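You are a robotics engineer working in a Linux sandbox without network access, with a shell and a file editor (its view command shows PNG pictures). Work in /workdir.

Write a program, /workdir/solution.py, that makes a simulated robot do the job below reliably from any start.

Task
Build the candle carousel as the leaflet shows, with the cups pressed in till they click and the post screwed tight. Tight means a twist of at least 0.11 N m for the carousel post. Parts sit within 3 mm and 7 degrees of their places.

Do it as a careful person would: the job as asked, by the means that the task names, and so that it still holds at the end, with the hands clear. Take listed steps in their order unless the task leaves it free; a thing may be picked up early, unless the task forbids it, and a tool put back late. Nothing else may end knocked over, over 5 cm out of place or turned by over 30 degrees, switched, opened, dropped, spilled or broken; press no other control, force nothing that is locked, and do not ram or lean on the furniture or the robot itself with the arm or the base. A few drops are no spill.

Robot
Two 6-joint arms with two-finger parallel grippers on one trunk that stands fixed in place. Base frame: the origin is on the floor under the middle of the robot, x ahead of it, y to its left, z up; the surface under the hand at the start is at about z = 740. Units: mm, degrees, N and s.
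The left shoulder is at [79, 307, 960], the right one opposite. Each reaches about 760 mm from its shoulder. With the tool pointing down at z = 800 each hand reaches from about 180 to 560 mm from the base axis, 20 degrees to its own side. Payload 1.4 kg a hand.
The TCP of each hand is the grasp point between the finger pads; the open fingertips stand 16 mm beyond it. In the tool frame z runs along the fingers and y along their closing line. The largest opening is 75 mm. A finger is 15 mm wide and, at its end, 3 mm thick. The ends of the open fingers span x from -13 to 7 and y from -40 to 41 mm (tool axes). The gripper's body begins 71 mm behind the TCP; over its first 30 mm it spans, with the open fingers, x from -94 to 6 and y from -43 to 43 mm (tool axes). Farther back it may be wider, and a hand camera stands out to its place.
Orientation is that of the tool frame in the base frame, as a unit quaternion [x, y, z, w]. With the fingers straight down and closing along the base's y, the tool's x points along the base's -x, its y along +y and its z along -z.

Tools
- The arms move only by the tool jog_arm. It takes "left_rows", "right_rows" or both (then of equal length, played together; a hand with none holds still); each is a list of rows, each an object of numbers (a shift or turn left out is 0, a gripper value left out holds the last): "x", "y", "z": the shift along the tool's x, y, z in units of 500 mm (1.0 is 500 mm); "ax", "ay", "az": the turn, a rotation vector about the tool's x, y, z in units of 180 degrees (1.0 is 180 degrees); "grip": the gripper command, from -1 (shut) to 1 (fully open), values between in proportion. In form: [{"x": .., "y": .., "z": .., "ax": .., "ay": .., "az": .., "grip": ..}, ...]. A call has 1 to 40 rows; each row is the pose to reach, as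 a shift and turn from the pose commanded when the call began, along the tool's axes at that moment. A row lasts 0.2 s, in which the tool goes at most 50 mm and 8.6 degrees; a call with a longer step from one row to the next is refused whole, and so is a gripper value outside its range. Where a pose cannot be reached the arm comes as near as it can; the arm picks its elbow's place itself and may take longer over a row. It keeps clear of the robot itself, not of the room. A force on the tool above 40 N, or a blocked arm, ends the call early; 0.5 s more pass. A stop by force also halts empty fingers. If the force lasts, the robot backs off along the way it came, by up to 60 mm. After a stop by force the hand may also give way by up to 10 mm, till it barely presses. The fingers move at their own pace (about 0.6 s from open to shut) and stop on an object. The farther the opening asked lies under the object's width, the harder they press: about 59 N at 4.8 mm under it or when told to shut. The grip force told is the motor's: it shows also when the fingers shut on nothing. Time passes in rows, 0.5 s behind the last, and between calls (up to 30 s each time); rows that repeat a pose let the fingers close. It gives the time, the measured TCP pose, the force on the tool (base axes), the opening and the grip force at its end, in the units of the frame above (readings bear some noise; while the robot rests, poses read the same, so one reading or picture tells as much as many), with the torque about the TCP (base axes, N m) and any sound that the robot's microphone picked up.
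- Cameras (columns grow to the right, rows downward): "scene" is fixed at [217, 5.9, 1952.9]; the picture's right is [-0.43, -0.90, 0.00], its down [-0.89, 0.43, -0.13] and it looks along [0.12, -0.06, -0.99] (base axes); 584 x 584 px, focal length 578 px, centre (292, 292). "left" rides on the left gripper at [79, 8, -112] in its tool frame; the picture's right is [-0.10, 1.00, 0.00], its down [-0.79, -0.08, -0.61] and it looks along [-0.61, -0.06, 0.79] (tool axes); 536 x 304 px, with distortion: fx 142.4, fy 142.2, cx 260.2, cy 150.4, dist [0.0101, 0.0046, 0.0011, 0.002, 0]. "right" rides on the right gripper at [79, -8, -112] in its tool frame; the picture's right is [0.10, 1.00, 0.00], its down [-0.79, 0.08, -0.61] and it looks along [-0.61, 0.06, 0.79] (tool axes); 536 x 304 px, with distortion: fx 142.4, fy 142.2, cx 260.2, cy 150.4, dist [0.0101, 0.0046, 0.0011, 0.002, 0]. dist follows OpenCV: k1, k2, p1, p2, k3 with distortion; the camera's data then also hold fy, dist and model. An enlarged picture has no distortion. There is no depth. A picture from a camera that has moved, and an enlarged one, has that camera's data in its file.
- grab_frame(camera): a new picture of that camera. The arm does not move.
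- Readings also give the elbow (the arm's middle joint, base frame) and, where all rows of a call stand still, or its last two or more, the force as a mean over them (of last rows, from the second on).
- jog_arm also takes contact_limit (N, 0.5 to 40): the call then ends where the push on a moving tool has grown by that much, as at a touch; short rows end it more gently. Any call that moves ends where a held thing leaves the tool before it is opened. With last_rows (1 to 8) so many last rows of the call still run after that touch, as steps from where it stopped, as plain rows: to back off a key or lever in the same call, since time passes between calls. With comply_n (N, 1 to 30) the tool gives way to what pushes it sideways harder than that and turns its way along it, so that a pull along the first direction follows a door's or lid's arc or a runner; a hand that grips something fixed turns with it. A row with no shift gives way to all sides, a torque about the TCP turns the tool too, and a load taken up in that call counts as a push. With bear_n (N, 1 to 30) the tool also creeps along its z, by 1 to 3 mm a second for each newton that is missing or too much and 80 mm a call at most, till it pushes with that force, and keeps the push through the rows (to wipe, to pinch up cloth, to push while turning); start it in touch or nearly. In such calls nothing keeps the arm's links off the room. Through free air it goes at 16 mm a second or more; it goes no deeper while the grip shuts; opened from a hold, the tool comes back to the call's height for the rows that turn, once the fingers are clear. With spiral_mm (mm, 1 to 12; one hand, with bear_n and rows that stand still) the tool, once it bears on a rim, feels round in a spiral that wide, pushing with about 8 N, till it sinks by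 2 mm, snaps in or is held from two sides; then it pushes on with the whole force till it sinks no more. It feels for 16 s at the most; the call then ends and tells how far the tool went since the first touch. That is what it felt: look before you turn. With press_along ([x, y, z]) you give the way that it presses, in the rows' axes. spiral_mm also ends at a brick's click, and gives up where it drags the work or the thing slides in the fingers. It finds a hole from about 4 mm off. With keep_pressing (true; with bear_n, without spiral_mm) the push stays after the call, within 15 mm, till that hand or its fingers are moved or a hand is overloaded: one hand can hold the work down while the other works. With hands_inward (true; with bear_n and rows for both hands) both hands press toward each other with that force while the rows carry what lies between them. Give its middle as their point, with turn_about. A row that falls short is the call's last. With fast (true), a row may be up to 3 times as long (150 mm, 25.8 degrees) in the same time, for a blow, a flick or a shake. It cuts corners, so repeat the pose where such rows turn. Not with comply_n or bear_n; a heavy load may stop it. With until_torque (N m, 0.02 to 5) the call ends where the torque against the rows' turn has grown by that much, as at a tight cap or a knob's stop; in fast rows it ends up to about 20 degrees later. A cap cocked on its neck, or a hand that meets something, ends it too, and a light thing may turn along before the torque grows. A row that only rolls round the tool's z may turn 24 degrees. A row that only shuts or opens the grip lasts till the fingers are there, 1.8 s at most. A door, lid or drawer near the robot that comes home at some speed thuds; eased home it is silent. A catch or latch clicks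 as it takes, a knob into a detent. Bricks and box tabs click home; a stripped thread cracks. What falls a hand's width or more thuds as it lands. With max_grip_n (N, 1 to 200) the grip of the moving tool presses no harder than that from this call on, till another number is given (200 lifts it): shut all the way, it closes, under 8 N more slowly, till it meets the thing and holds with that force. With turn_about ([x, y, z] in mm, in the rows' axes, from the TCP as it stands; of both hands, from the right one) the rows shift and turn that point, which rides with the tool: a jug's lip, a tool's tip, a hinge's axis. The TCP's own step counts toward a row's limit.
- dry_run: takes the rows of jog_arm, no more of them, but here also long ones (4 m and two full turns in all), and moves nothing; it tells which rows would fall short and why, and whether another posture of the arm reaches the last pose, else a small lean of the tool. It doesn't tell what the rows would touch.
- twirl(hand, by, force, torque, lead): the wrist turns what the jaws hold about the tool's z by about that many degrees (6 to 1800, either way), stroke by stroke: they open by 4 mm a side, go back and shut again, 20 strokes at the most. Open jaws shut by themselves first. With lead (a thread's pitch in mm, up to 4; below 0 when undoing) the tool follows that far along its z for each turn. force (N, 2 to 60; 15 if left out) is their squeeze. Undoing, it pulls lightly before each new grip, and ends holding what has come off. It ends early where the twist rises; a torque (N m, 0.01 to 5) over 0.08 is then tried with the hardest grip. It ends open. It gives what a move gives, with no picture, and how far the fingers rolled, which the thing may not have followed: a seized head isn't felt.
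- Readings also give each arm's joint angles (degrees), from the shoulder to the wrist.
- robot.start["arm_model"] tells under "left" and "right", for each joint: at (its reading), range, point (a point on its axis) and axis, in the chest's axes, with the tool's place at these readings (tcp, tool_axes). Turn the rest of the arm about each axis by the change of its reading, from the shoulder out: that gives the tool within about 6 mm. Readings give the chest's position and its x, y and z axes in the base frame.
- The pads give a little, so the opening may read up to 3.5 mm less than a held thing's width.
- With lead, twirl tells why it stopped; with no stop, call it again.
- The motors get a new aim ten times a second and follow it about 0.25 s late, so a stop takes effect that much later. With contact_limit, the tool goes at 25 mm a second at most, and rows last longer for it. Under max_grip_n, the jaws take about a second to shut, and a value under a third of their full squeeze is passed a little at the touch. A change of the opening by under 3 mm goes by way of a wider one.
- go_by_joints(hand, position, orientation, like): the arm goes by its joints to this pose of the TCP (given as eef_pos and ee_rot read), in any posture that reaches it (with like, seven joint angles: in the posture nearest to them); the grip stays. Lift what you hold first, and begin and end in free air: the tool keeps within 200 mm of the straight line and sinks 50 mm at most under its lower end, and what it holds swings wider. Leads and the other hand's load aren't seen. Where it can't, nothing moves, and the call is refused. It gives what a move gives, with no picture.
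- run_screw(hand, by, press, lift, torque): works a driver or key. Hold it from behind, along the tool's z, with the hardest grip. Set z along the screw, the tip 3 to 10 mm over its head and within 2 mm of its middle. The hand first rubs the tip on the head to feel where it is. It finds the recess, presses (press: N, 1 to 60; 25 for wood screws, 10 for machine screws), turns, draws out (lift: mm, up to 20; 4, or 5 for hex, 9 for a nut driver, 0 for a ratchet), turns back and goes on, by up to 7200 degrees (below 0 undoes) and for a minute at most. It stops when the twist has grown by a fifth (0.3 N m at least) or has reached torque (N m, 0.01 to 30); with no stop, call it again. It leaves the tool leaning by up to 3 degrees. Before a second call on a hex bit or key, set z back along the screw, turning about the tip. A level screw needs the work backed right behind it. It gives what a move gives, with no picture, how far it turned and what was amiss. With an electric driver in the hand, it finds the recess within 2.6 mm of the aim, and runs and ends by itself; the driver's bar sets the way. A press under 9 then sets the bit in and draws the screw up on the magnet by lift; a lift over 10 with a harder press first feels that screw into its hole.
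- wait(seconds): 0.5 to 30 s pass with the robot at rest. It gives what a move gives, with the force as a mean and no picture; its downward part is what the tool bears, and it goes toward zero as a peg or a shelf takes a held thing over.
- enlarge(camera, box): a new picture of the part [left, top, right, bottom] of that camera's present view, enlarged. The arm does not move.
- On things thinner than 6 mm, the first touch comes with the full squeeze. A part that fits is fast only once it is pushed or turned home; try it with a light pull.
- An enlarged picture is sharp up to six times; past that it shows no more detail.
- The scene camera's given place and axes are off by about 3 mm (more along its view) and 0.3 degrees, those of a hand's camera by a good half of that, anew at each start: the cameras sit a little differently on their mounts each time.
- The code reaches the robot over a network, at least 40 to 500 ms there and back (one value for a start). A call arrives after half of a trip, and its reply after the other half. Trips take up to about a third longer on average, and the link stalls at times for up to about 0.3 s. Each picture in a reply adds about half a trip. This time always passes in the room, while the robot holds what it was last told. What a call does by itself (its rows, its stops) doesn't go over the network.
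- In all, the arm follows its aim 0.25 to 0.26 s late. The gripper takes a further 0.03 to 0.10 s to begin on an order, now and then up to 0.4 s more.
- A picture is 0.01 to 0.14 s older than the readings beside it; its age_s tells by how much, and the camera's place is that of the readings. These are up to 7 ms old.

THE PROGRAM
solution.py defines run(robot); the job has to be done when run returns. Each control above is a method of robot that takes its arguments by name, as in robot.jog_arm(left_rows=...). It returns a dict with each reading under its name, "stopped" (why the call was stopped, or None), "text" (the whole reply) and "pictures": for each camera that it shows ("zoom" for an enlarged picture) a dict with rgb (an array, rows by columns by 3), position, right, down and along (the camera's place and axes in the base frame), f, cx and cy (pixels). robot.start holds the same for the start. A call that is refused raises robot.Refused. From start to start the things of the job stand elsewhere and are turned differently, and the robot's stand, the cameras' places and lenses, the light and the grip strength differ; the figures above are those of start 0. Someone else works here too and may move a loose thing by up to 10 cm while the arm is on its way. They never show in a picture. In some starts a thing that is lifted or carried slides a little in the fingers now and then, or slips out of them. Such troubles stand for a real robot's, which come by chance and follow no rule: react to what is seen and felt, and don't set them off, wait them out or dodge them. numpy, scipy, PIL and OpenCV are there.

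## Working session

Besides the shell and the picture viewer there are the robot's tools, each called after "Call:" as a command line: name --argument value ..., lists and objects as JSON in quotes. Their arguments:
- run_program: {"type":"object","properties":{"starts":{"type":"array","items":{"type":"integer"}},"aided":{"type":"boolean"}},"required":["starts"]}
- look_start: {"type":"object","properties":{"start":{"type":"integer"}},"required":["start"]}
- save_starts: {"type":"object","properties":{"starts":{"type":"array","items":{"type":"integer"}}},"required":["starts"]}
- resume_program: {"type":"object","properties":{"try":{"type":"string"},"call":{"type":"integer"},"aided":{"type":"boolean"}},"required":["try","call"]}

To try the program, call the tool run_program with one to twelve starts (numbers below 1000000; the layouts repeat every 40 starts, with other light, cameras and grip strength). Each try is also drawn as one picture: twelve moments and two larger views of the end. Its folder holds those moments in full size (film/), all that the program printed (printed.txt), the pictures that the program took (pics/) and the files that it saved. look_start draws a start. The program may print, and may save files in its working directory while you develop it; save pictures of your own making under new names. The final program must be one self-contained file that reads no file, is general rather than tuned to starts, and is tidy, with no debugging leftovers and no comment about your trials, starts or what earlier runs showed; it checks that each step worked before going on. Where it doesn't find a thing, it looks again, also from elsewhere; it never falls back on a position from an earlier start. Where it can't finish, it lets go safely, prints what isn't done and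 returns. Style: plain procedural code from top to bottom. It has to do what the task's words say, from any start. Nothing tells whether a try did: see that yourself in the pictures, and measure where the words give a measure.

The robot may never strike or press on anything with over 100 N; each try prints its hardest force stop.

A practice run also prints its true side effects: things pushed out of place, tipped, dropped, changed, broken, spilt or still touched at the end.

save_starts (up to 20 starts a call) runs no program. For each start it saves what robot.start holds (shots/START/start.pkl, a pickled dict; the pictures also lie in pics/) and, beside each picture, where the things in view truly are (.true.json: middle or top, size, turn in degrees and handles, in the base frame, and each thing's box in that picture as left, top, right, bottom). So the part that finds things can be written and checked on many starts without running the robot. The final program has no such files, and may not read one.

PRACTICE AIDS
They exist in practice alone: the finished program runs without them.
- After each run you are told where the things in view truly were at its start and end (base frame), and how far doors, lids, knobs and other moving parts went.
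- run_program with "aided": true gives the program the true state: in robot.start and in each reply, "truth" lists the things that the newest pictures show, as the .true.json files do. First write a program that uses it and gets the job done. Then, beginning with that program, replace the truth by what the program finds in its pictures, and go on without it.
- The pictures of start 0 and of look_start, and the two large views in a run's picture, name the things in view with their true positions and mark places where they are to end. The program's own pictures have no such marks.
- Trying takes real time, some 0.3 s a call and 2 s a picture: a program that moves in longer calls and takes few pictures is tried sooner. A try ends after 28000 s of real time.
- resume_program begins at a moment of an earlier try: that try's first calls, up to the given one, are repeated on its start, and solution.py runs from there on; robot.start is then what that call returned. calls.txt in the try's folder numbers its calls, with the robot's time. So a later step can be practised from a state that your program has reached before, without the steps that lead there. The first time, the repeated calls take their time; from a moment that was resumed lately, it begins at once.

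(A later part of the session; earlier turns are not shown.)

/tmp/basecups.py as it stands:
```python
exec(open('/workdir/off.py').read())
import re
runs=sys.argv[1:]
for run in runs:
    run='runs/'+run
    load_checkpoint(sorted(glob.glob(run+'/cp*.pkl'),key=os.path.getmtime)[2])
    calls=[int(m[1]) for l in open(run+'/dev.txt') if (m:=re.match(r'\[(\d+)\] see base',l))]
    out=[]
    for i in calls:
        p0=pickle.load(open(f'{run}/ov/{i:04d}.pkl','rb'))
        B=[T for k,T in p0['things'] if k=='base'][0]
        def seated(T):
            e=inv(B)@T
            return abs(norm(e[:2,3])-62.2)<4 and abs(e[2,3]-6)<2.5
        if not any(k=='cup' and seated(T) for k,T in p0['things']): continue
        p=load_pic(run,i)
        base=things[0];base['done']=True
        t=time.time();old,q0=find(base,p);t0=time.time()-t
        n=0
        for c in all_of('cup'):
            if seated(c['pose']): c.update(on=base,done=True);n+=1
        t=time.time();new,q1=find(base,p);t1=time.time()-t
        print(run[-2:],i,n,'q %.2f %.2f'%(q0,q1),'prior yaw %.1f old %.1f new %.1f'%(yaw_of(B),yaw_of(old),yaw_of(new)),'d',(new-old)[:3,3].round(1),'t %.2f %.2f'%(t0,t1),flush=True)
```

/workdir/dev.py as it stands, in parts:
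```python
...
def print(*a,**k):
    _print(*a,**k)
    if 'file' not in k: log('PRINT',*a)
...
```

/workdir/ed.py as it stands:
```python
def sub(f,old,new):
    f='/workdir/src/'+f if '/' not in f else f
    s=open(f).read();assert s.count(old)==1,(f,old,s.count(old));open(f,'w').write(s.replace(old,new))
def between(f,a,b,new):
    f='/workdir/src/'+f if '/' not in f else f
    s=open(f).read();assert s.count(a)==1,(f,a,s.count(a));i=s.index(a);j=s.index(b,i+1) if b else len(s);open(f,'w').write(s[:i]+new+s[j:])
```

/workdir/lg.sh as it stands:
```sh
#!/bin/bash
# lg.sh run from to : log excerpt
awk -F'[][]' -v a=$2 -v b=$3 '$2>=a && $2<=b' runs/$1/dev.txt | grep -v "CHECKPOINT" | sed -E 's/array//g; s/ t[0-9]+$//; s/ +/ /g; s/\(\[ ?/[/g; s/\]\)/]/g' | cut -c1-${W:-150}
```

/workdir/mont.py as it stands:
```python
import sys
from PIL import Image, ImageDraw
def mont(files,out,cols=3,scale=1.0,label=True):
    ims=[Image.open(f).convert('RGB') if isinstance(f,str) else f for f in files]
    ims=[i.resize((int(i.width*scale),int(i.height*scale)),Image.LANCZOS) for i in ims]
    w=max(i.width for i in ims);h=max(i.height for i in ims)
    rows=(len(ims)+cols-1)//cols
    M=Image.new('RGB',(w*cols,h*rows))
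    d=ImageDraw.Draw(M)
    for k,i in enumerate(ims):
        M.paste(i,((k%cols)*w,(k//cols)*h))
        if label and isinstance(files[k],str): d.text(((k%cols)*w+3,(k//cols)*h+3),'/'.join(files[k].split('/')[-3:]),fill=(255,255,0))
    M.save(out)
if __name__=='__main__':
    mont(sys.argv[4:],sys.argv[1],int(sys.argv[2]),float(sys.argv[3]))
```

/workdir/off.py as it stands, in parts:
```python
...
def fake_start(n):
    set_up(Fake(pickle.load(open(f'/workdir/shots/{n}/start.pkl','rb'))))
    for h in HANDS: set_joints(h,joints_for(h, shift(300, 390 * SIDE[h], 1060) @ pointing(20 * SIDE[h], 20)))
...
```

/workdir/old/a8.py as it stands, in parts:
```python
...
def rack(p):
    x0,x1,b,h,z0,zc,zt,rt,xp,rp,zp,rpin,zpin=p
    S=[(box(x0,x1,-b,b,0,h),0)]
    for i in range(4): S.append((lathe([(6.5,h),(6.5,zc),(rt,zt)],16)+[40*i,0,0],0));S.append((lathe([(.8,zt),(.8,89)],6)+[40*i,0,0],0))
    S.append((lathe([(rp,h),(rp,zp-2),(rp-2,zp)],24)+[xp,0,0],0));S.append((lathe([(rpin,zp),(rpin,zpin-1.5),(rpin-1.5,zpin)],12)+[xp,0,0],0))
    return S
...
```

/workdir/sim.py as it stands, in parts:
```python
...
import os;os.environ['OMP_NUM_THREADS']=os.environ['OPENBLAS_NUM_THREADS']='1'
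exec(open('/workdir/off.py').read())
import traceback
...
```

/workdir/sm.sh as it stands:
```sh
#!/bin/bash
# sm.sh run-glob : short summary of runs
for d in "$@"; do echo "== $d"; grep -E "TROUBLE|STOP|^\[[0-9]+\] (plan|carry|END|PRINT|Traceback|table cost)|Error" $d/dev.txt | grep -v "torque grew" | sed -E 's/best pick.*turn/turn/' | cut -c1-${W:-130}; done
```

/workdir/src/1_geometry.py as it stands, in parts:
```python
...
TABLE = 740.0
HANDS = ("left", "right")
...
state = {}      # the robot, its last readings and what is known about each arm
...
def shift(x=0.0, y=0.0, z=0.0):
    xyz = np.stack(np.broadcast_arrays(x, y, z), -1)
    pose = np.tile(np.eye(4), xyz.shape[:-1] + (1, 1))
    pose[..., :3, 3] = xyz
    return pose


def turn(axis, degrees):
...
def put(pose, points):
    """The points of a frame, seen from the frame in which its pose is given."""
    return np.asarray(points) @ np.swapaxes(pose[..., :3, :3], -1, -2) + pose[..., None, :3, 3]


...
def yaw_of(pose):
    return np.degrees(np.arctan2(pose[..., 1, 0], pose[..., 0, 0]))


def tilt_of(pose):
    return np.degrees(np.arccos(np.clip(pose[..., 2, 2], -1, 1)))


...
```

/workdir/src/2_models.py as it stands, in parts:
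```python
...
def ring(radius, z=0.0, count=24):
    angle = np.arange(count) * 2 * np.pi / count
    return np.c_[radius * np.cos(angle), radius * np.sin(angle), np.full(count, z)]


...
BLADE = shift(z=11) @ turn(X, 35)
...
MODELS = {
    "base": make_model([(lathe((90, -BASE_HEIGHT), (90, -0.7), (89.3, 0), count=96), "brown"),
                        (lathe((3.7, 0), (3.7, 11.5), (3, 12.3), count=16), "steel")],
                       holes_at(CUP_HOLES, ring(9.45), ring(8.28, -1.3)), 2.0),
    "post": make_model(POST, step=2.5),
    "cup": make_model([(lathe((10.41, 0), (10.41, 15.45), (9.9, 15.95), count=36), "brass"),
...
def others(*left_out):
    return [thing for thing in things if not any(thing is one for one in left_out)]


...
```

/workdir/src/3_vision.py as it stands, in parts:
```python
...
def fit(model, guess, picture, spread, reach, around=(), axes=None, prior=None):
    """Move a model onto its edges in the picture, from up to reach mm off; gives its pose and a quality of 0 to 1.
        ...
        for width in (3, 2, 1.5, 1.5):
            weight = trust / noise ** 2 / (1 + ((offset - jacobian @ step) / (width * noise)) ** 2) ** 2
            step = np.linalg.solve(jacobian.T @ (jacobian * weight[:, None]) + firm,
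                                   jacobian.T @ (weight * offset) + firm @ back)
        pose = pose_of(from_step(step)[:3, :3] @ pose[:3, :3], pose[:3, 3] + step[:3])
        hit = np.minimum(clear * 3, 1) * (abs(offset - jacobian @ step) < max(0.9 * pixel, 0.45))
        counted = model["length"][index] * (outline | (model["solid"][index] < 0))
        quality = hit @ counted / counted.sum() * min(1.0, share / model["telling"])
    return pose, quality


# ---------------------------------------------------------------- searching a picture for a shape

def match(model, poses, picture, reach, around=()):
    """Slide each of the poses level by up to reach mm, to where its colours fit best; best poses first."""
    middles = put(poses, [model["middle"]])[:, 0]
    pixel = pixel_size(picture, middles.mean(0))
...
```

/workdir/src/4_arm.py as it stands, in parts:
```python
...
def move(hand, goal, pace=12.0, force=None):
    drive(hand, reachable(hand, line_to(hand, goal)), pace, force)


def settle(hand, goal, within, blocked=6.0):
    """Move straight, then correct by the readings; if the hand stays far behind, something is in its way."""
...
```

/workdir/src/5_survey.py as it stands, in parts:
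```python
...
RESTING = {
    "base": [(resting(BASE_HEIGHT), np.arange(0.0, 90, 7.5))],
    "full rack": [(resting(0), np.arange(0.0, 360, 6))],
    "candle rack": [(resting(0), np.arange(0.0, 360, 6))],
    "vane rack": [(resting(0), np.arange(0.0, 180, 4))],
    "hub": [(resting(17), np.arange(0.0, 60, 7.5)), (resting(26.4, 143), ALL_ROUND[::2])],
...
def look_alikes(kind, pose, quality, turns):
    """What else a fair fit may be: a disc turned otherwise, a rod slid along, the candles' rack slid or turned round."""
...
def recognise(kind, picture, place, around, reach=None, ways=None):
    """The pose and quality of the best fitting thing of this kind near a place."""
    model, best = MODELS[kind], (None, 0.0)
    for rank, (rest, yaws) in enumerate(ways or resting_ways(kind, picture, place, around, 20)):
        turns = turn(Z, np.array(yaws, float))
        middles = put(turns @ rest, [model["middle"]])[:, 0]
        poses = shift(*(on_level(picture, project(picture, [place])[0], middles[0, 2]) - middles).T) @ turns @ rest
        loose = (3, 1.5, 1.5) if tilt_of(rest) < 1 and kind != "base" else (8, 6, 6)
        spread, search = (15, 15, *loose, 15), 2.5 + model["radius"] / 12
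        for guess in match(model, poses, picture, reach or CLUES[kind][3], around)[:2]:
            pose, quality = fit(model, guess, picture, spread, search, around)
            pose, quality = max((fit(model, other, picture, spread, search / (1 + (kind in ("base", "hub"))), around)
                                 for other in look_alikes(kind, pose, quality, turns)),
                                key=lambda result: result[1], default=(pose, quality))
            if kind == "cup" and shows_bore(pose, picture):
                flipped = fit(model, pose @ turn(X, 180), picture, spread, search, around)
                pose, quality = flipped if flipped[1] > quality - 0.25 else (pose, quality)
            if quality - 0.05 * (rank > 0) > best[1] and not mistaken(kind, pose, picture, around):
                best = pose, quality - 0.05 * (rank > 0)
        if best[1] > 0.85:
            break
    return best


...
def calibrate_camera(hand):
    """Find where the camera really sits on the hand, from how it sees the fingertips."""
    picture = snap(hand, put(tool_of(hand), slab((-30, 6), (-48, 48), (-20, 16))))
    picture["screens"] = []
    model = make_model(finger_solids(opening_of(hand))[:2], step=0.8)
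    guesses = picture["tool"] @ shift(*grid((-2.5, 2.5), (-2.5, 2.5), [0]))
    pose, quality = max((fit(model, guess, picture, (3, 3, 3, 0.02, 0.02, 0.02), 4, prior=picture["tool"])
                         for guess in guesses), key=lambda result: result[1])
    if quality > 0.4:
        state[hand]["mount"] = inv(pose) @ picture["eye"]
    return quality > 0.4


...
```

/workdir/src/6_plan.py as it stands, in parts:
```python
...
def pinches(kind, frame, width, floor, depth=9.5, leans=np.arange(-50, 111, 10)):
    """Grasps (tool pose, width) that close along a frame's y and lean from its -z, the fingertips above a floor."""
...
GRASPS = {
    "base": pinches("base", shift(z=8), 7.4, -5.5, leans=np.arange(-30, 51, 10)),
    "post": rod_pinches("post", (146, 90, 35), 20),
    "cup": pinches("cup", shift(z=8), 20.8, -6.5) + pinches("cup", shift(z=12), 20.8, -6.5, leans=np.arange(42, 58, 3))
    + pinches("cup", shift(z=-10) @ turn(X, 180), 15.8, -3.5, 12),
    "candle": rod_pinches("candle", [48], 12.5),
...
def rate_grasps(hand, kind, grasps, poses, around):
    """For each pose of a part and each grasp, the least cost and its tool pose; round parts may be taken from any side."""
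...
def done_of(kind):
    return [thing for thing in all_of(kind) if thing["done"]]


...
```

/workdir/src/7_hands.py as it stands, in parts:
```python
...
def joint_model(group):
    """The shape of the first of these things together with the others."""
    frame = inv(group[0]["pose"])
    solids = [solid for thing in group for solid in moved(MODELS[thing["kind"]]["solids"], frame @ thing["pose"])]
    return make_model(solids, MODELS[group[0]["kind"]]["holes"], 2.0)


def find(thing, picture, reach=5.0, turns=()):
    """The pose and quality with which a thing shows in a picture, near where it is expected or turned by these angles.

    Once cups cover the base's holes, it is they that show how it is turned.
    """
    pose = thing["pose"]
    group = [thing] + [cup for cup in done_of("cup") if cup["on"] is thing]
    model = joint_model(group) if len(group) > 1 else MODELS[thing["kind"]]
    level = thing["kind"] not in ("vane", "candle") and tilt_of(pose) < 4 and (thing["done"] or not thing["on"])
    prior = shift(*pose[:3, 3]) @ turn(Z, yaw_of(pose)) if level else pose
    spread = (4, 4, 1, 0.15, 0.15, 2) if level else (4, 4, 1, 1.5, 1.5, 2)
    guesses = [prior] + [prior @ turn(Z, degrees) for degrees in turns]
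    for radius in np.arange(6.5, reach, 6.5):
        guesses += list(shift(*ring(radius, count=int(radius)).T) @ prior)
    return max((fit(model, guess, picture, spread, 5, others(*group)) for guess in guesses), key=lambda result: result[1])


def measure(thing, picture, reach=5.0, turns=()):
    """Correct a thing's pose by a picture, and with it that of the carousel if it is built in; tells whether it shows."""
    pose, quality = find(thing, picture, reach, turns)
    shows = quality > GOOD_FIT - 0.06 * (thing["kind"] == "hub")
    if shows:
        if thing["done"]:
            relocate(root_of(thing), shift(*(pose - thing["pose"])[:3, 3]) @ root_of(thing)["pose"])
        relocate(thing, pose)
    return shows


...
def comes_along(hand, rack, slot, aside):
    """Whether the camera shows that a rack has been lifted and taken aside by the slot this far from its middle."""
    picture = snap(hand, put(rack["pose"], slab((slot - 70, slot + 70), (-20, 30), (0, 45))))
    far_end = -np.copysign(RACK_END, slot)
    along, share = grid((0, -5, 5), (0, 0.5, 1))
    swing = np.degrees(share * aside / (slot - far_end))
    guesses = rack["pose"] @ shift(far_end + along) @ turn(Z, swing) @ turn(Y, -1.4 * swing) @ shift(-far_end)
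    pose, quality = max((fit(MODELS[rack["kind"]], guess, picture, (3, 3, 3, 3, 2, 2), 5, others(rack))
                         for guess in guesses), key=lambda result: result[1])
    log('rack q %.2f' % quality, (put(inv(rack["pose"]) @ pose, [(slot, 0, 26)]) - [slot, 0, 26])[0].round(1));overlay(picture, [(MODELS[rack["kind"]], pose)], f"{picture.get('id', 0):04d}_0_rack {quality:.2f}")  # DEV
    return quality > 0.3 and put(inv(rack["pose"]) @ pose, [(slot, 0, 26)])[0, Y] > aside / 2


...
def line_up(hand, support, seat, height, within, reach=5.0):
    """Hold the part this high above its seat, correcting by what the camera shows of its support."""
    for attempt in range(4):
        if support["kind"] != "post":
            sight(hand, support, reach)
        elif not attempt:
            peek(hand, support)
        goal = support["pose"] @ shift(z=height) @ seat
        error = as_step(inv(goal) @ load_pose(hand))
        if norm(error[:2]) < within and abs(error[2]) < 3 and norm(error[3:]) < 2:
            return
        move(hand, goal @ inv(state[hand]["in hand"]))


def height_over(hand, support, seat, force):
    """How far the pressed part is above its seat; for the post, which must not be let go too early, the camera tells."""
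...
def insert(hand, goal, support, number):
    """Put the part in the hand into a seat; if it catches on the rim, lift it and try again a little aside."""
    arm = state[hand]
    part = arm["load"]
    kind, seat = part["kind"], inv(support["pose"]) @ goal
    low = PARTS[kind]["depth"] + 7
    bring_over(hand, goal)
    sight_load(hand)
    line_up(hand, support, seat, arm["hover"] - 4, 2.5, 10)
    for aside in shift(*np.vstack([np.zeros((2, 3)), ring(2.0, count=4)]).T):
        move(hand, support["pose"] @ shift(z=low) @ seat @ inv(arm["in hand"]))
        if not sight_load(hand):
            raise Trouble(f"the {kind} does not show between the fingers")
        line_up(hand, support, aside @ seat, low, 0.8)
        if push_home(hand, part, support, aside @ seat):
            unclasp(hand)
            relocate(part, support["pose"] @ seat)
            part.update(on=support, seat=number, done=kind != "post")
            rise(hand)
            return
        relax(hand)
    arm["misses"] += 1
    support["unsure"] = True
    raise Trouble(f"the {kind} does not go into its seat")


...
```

```bash
cd /workdir && python - <<'E'
exec(open('ed.py').read())
between('7_hands.py','def find(thing, picture','def measure(','''def find(thing, picture, reach=5.0, turns=()):
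    """The pose and quality with which a thing shows in a picture, near where it is expected or turned by these angles.

    Where cups cover some of the base's holes, a turn of the base counts only if the cups bear it out.
    """
    pose, group = thing["pose"], [thing] + [cup for cup in done_of("cup") if cup["on"] is thing]
    level = thing["kind"] not in ("vane", "candle") and tilt_of(pose) < 4 and (thing["done"] or not thing["on"])
    prior = shift(*pose[:3, 3]) @ turn(Z, yaw_of(pose)) if level else pose
    spread = (4, 4, 1, 0.15, 0.15, 2) if level else (4, 4, 1, 1.5, 1.5, 2)
    guesses = [prior] + [prior @ turn(Z, degrees) for degrees in turns]
    for radius in np.arange(6.5, reach, 6.5):
        guesses += list(shift(*ring(radius, count=int(radius)).T) @ prior)
    pose, quality = best_fit(MODELS[thing["kind"]], guesses, picture, spread, 5, others(thing))
    turned = yaw_of(inv(prior) @ pose)
    if len(group) > 1 and abs(turned) > 1:
        pose, _ = best_fit(joint_model(group), [pose, pose @ turn(Z, -turned)], picture, spread, 3, others(*group))
    return pose, quality


''')
sub('3_vision.py','''    return pose, quality


# ---------------------------------------------------------------- searching''','''    return pose, quality


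def best_fit(model, guesses, *arguments, **options):
    return max((fit(model, guess, *arguments, **options) for guess in guesses), key=lambda result: result[1])


# ---------------------------------------------------------------- searching''')
sub('7_hands.py','''    pose, quality = max((fit(MODELS[rack["kind"]], guess, picture, (3, 3, 3, 3, 2, 2), 5, others(rack))
                         for guess in guesses), key=lambda result: result[1])
''','''    pose, quality = best_fit(MODELS[rack["kind"]], guesses, picture, (3, 3, 3, 3, 2, 2), 5, others(rack))
''')
sub('5_survey.py','''    pose, quality = max((fit(model, guess, picture, (3, 3, 3, 0.02, 0.02, 0.02), 4, prior=picture["tool"])
                         for guess in guesses), key=lambda result: result[1])
''','''    pose, quality = best_fit(model, guesses, picture, (3, 3, 3, 0.02, 0.02, 0.02), 4, prior=picture["tool"])
''')
sub('5_survey.py','''            pose, quality = max((fit(model, other, picture, spread, search / (1 + (kind in ("base", "hub"))), around)
                                 for other in look_alikes(kind, pose, quality, turns)),
                                key=lambda result: result[1], default=(pose, quality))
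''','''            if len(alike := look_alikes(kind, pose, quality, turns)):
                pose, quality = best_fit(model, alike, picture, spread, search / (1 + (kind in ("base", "hub"))), around)
''')
E
python /tmp/basecups.py 042_start29 042_start2[0-3] 042_start2[5-8] > /tmp/bc.txt; awk '{o=$10;n=$12; if ((o-n)^2>0.04) print}' /tmp/bc.txt | cut -c1-110 | head -70; wc -l /tmp/bc.txt
```

```text
43 /tmp/bc.txtTraceback (most recent call last):
  File "/tmp/basecups.py", line 7, in <module>
    calls=[int(m[1]) for l in open(run+'/dev.txt') if (m:=re.match(r'\[(\d+)\] see base',l))]
                              ~~~~^^^^^^^^^^^^^^^^
FileNotFoundError: [Errno 2] No such file or directory: 'runs/042_start2[0-3]/dev.txt'
```

```bash
cd /workdir && python /tmp/basecups.py 042_start29 042_start2{0,1,2,3,5,6,7,8} > /tmp/bc.txt; awk '{o=$11;n=$13; if ((o-n)^2>0.04) print}' /tmp/bc.txt | cut -c1-110 | head -70; wc -l /tmp/bc.txt
```

```text
29 363 3 q 0.94 0.94 prior yaw 60.3 old 59.2 new 59.5 d [ 0.2  0.1 -0.1] t 0.06 0.34
29 374 3 q 0.89 0.89 prior yaw 60.2 old 63.6 new 59.8 d [ 0.1  0.1 -0. ] t 0.06 0.34
29 425 3 q 0.90 0.90 prior yaw 63.6 old 68.2 new 61.6 d [ 0.2  0.1 -0. ] t 0.06 0.34
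29 703 4 q 0.89 0.89 prior yaw 60.6 old 61.8 new 59.7 d [ 0.1  0.2 -0.5] t 0.10 0.51
20 364 2 q 0.87 0.87 prior yaw 153.9 old 152.7 new 154.9 d [-0.   0.1 -0. ] t 0.05 0.24
20 366 2 q 0.92 0.92 prior yaw 152.7 old 153.7 new 154.4 d [-0.2 -0.  -0.2] t 0.05 0.24
217 /tmp/bc.txt
```

```bash
cd /workdir && python - <<'E'
exec(open('ed.py').read())
sub('7_hands.py','''        move(hand, goal @ inv(state[hand]["in hand"]))


def height_over''','''        settle(hand, goal @ inv(state[hand]["in hand"]), 9, 9)


def height_over''')
sub('7_hands.py','''        move(hand, support["pose"] @ shift(z=low) @ seat @ inv(arm["in hand"]))''','''        settle(hand, support["pose"] @ shift(z=low) @ seat @ inv(arm["in hand"]), 9, 9)''')
E
W=200 ./sm.sh runs/042_start25 | grep -vE "pushed|sits|seat costs" | cut -c1-200 | head -90
```

```text
== runs/042_start25
[70] carry right [ 309.75 -168.55] [ 320. -140.] 180.0
[118] plan post right 31 pick 10 onward 8 finish 8 turn 0.0 tilts 30 30
[245] plan cup right 5 pick 0 onward 4 finish 4 turn 0.0 tilts 1 0
[278] plan cup right 5 pick 3 onward 4 finish 4 turn 0.0 tilts 1 0
[307] plan cup left 6 pick 1 onward 19 finish 19 turn 0.0 tilts 9 10
[340] plan cup left 6 pick 1 onward 13 finish 13 turn 0.0 tilts 9 10
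[389] carry right [ 317.98 -130.16] [300.   0.] 170.00000000000003
[414] plan candle left 6 pick 1 onward 2 finish 2 turn 0.0 tilts 9 10
[449] plan candle left 5 pick 2 onward 0 finish 0 turn 0.0 tilts 0 0
[479] plan candle left 5 pick 1 onward 1 finish 1 turn 0.0 tilts 1 0
[508] plan candle left 4 pick 3 onward 7 finish 7 turn 0.0 tilts 11 10
[543] plan hub right 6 pick 3 onward 2 finish 2 turn 0.0 tilts 10 10
[682] plan vane right 54 pick 101 onward 76 finish inf turn 0 tilts 9 85
[686] TROUBLE the vane is not where it was seen 
[691] plan vane right 54 pick 128 onward 76 finish inf turn 0 tilts 8 85
[695] TROUBLE the vane is not where it was seen 
[702] plan vane right 67 pick 2 onward 21 finish 21 turn 0.0 tilts 11 12
[706] TROUBLE the vane is not where it was seen 
[711] plan vane right 58 pick 8 onward 41 finish 41 turn 0.0 tilts 21 55
[747] plan vane right 58 pick 8 onward 51 finish 51 turn 60.0 tilts 21 55
[762] plan vane right 58 pick 8 onward 43 finish 43 turn 0.0 tilts 21 55
[803] plan vane right 45 pick 2 onward 89 finish inf turn 0 tilts 7 77
[807] TROUBLE the vane is not where it was seen 
[813] plan vane right 11 pick 3 onward 90 finish 147 turn 0 tilts 10 67
[825] table cost 65.0 [359.52 147.77 746.2 ] 80.0 77.0
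[835] plan vane left 58 pick 10 onward 50 finish 50 turn -30.0 tilts 20 55
[850] plan vane left 58 pick 9 onward 41 finish 41 turn 0.0 tilts 20 55
[882] plan vane right 58 pick 9 onward 51 finish 51 turn -60.0 tilts 21 55
[899] plan vane right 58 pick 9 onward 42 finish 42 turn 0.0 tilts 21 55
[933] plan vane right 58 pick 10 onward 51 finish 51 turn 45.0 tilts 22 55
[948] plan vane right 58 pick 10 onward 41 finish 41 turn 0.0 tilts 22 55
[980] plan vane right 54 pick 94 onward 96 finish inf turn 0 tilts 9 85
[984] TROUBLE the vane is not where it was seen 
[989] plan vane right 54 pick 130 onward 96 finish inf turn 0 tilts 8 85
[993] TROUBLE the vane is not where it was seen 
[998] plan vane right 54 pick 170 onward 96 finish inf turn 0 tilts 8 85
[1002] TROUBLE the vane is not where it was seen 
[1007] plan vane right 55 pick 132 onward 95 finish inf turn 0 tilts 3 77
[1011] TROUBLE the vane is not where it was seen 
[1016] plan vane right 54 pick 231 onward 96 finish inf turn 0 tilts 9 85
[1020] TROUBLE the vane is not where it was seen 
[1025] plan vane right 54 pick 253 onward 96 finish inf turn 0 tilts 8 85
[1029] TROUBLE the vane is not where it was seen 
[1045] plan vane right 100 pick 7 onward 92 finish inf turn 0 tilts 7 77
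[1057] table cost 67.0 [ 381.08 -215.61  746.2 ] -140.0 77.0
[1066] plan vane right 7 pick 22 onward 49 finish 49 turn 0.0 tilts 38 38
[1128] PRINT The carousel is built.
[1128] END real 2778 s cpu 501 s rss 438
```

```bash
cd /workdir && W=200 ./lg.sh 042_start25 572 712 | grep -v "TEXT" | cut -c1-170 | head -100
```

```text
[573] height by readings -1.3
[573] pushed hub 5.0 gap -1.7 height -1.3 clicks False [0.7, 1.1, 4.2]
[577] see hub q 0.84 at [300.9 -4.9 941.4] [65.4 -0.3 0.1] d [ 0.8 1.2 -1.6] rot 0.3
[579] recognise vane pic 579 [ 189. -314. 750.] q 0.95 ([188.7, -315. , 749.6], [-29., -4., -76.])
[579] nudge vane [ 188.71 -315.04 749.65] right cost 14 pick then 24 180 300.0 20 -30
[582] see vane q 0.96 at [ 160. -300.6 746.7] [-28.4 -3.3 -76.8] d [1.7 3.7 0.3] rot 0.8
[589] recognise vane pic 589 [ 204. -347. 750.] q 0.97 ([184.8, -333.2, 749.9], [-27., -3., -76.])
[589] nudge vane [ 184.8 -333.2 749.89] right cost 14 pick then 70 180 300.0 20 -30
[592] see vane q 0.96 at [ 155.9 -318.1 746.3] [-26.3 -3.1 -76.8] d [ 1.8 5.4 -0.4] rot 0.8
[598] recognise vane pic 598 [ 202. -364. 750.] q 0.95 ([183.8, -351.6, 750.3], [-28., -4., -76.])
[598] nudge vane [ 183.75 -351.55 750.35] right cost 15 pick then 70 180 300.0 20 -30
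[601] see vane q 0.96 at [ 155.3 -335.9 746.9] [-27.9 -3.2 -76.9] d [ 2.1 5.2 -0.1] rot 1.0
[608] recognise vane pic 608 [ 200. -383. 750.] q 0.97 ([180.8, -366.9, 750.4], [-25., -4., -76.])
[608] nudge vane [ 180.79 -366.93 750.45] right cost 15 pick then 72 180 300.0 20 -30
[611] see vane q 0.95 at [ 151.9 -352.6 747. ] [-24.6 -3.2 -77. ] d [ 2.2 5.6 -0.1] rot 0.9
[617] recognise vane pic 617 [ 199. -398. 750.] q 0.98 ([179.1, -384. , 750.3], [-25., -4., -76.])
[617] nudge vane [ 179.14 -383.99 750.31] right cost 16 pick then 74 180 300.0 20 -30
[620] see vane q 0.96 at [ 151.3 -370. 747.5] [-25. -3.2 -77. ] d [3.2 5.1 0.5] rot 1.0
[626] recognise vane pic 626 [ 197. -415. 750.] q 0.97 ([178.1, -402.7, 750.5], [-21., -4., -76.])
[626] nudge vane [ 178.06 -402.66 750.53] right cost 18 pick then 78 180 300.0 20 -30
[629] see vane q 0.96 at [ 149.7 -390.7 747.8] [-21.1 -3.1 -77. ] d [3.2 5.2 0.7] rot 1.0
[636] recognise vane pic 636 [ 198. -432. 750.] q 0.33 ([187.5, -415. , 756.2], [-25., -22., -20.])
[638] recognise vane pic 638 [ 198. -432. 750.] q 0.50 ([178.8, -412.2, 758.3], [-12., 21., -71.])
[640] recognise vane pic 640 [ 198. -432. 750.] q 1.00 ([167.9, -410.7, 755.7], [-14., -3., -77.])
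[642] recognise vane pic 642 [ 168. -411. 756.] q 0.95 ([169.9, -411.1, 751.8], [-14., -4., -76.])
[642] nudge vane [ 169.94 -411.08 751.76] right cost 62 pick then 102 180 300.0 20 -15
[645] see vane q 1.00 at [ 138.9 -406.7 748.9] [-13.7 -3. -76.8] d [1.1 1.7 0.4] rot 0.9
[651] recognise vane pic 651 [ 193. -438. 750.] q 0.36 ([175.9, -423.7, 759.6], [-9., 15., -65.])
[653] recognise vane pic 653 [ 193. -438. 750.] q 0.92 ([169.9, -418.5, 751.2], [-9., -3., -77.])
[653] nudge vane [ 169.86 -418.54 751.18] right cost 53 pick then 153 180 300.0 20 -15
[656] see vane q 1.00 at [ 136.9 -418.1 748. ] [ -9.4 -2.8 -76.5] d [-0.6 0.4 -0.3] rot 0.3
[662] recognise vane pic 662 [ 195. -443. 750.] q 0.98 ([167.8, -435.5, 751.9], [-12., -4., -77.])
[662] nudge vane [ 167.76 -435.54 751.92] right cost 15 pick then 120 180 30.0 28 -30
[665] see vane q 0.97 at [ 134.7 -434.3 747.9] [-12.5 -3.9 -77.4] d [-0.9 -0.5 -0.5] rot 0.7
[671] recognise vane pic 671 [ 211. -428. 750.] q 0.33 ([185.8, -430.1, 764.4], [-13., -21., -23.])
[673] recognise vane pic 673 [ 211. -428. 750.] q 0.90 ([173.4, -427.5, 751.6], [-6., -3., -77.])
[673] nudge vane [ 173.44 -427.45 751.64] right cost 51 pick then 125 180 300.0 20 -15
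[676] see vane q 0.95 at [ 138.3 -431. 748.1] [ -6. -2.6 -76.4] d [-2.9 -1.6 -0.5] rot 0.7
[682] recognise vane pic 682 [ 200. -451. 750.] q 0.99 ([170.6, -458.6, 751.5], [4., -4., -77.])
[682] plan vane right 54 pick 101 onward 76 finish inf best pick 101 best finish 19 turn 0 tilts 9 85
[685] see vane q 0.00 at [ 139.2 -466.1 748.2] [ 4.2 -3.7 -76.7] d [0. 0. 0.] rot 0.0
[686] see vane q 0.00 at [ 139.2 -466.1 748.2] [ 4.2 -3.7 -76.7] d [0. 0. 0.] rot 0.0
[686] TROUBLE the vane is not where it was seen 
[691] recognise vane pic 691 [ 171. -459. 751.] q 0.97 ([171.1, -459.8, 751.9], [4., -3., -78.])
[691] plan vane right 54 pick 128 onward 76 finish inf best pick 128 best finish 19 turn 0 tilts 8 85
[694] see vane q 0.00 at [ 139.7 -467.3 749. ] [ 4.2 -3.1 -77.6] d [0. 0. 0.] rot 0.0
[695] see vane q 0.00 at [ 139.7 -467.3 749. ] [ 4.2 -3.1 -77.6] d [0. 0. 0.] rot 0.0
[695] TROUBLE the vane is not where it was seen 
[700] recognise vane pic 700 [ 171. -460. 752.] q 0.99 ([174.3, -456.6, 751.8], [4., -3., -76.])
[702] recognise vane pic 702 [ 462. -242. 750.] q 0.79 ([484.3, -241.1, 752.7], [100., 4., 2.])
[702] plan vane right 67 pick 2 onward 21 finish 21 best pick 1 best finish 19 turn 0.0 tilts 11 12
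[705] see vane q 0.28 at [ 486.4 -268.8 749.5] [98.4 3.9 2. ] d [-3.3 4.2 -0.4] rot 1.6
[706] see vane q 0.33 at [ 505.5 -265.3 749.6] [99.3 4. 3.4] d [15.9 7.7 -0.3] rot 1.6
[706] TROUBLE the vane is not where it was seen 
[711] recognise vane pic 711 [ 484. -241. 753.] q 0.92 ([461.8, -241.7, 748.4], [99., -4., -75.])
[711] plan vane right 58 pick 8 onward 41 finish 41 best pick 3 best finish 19 turn 0.0 tilts 21 55
```

```bash
cd /workdir && cat > /tmp/blade.py <<'E'
exec(open('/workdir/off.py').read())
fake_start(0);state['floor']=TABLE
def blade_pinches():
    g=[]
    for side in (90.,-90.):
        for flip in turn(Z,np.array([0.,180])):
            g+=pinches("vane", BLADE @ shift(60) @ turn(X, side) @ shift(z=12) @ flip, 2.4, -10, 12, np.arange(-60, 61, 20))
    return g
B=blade_pinches();print(len(B),len(GRASPS['vane']))
# where do the vanes start?
import json
for way in (0,1):
  for y in (-320,-100):
    for x in (185,205):
        row=[]
        poses=[]
        for yaw in range(0,360,20):
            pose=turn(Z,float(yaw))@RESTING['vane'][way][0]
            m=put(pose,[MODELS['vane']['middle']])[0]
            poses.append(shift(x-m[0],y-m[1])@pose)
        a=np.min([rate_grasps(h,'vane',GRASPS['vane'],poses,[])[0].min(1) for h in HANDS],0)
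        b=np.min([rate_grasps(h,'vane',B,poses,[])[0].min(1) for h in HANDS],0)
        print('way',way,'y',y,'x',x);print('  old',' '.join('%4.0f'%v for v in a));print('  new',' '.join('%4.0f'%v for v in b))
E
python /tmp/blade.py; python - <<'E'
import json,glob,numpy as np
xs=[]
for f in sorted(glob.glob('/workdir/shots/*/pics/*scene*.true.json')+glob.glob('/workdir/shots/*/*scene*.true.json')):
    d=json.load(open(f))
    d=d if isinstance(d,list) else d.get('things',d)
    for t in d:
        if t['name']=='rotor vane': xs.append((t['centre'][0],t['centre'][1],t['yaw'],t['tilt'],f.split('/')[3]))
xs.sort();print(len(xs));[print(x) for x in xs[:14]]
E
```

```text
25 109
way 0 y -320 x 185
  old  inf  inf  inf  inf  inf  111  104   44   43   58    4    4    3    5    6   33  inf  inf
  new  137   68   68   68   65   65   65  inf  inf  inf  inf  inf  inf  inf  inf  inf  inf  inf
way 0 y -320 x 205
  old  inf  inf  inf  inf  110   86   27   27    3    3    2    4    3    3    3    5   59  inf
  new  125   68   69   65   65   65   65  138  inf  inf  inf  inf  inf  inf  inf  inf  inf  inf
way 0 y -100 x 185
  old  inf  inf  inf  inf  inf  109  104   43   41   56    6    6    4    7    7   36  inf  inf
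  new  inf   67   67   71   74   68   68  inf  inf  inf  inf  inf  inf  inf  inf  inf  inf  inf
way 0 y -100 x 205
  old  inf  inf  inf  inf  105   86   23   26    1    2    1    2    5    4    4    5   62  inf
  new  124   67   68   74   75   76   68  113  inf  inf  inf  inf  inf  inf  inf  inf  inf  inf
way 1 y -320 x 185
  old  inf  inf  inf  inf  inf  inf  inf  123   21   17    4    7    6    8   11  inf  inf  inf
  new   41   41   37   37   37   37   37   47  149  inf  inf  inf  inf  inf  inf  inf  inf  107
way 1 y -320 x 205
  old  inf  inf  inf  inf  inf  inf   63   63    5    5    4    5    6    6    6   10  inf  inf
  new   41   37   37   37   37   37   37   41   52  121  inf  inf  inf  inf  inf  inf  inf   77
way 1 y -100 x 185
  old  inf  inf  inf  inf  inf  inf  inf   92   19   15    3    6    8    9   12  inf  inf  inf
  new   40   40   36   37   37   42   36   47  159  inf  inf  inf  inf  inf  inf  inf  inf  108
way 1 y -100 x 205
  old  inf  inf  inf  inf  inf  inf   65   65    3    3    3    3    8    8    7   11  inf  inf
  new   40   36   36   37   38   40   36   45   42  207  inf  inf  inf  inf  inf  inf  inf   77
120
(203.0, -10.0, 106.0, 76, '4')
(227.0, -411.0, 144.0, 76, '15')
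(231.0, -364.0, 74.0, 76, '13')
(248.0, -64.0, -120.0, 76, '13')
(251.0, -488.0, -171.0, 76, '15')
(253.0, -398.0, -17.0, 76, '16')
(274.0, -462.0, -9.0, 76, '6')
(280.0, -77.0, 67.0, 76, '8')
(290.0, -470.0, -137.0, 76, '4')
(295.0, -431.0, -104.0, 76, '9')
(298.0, -12.0, 153.0, 76, '3')
(315.0, -188.0, -3.0, 76, '3')
(319.0, -98.0, 111.0, 76, '13')
(322.0, -94.0, 60.0, 76, '3')
```

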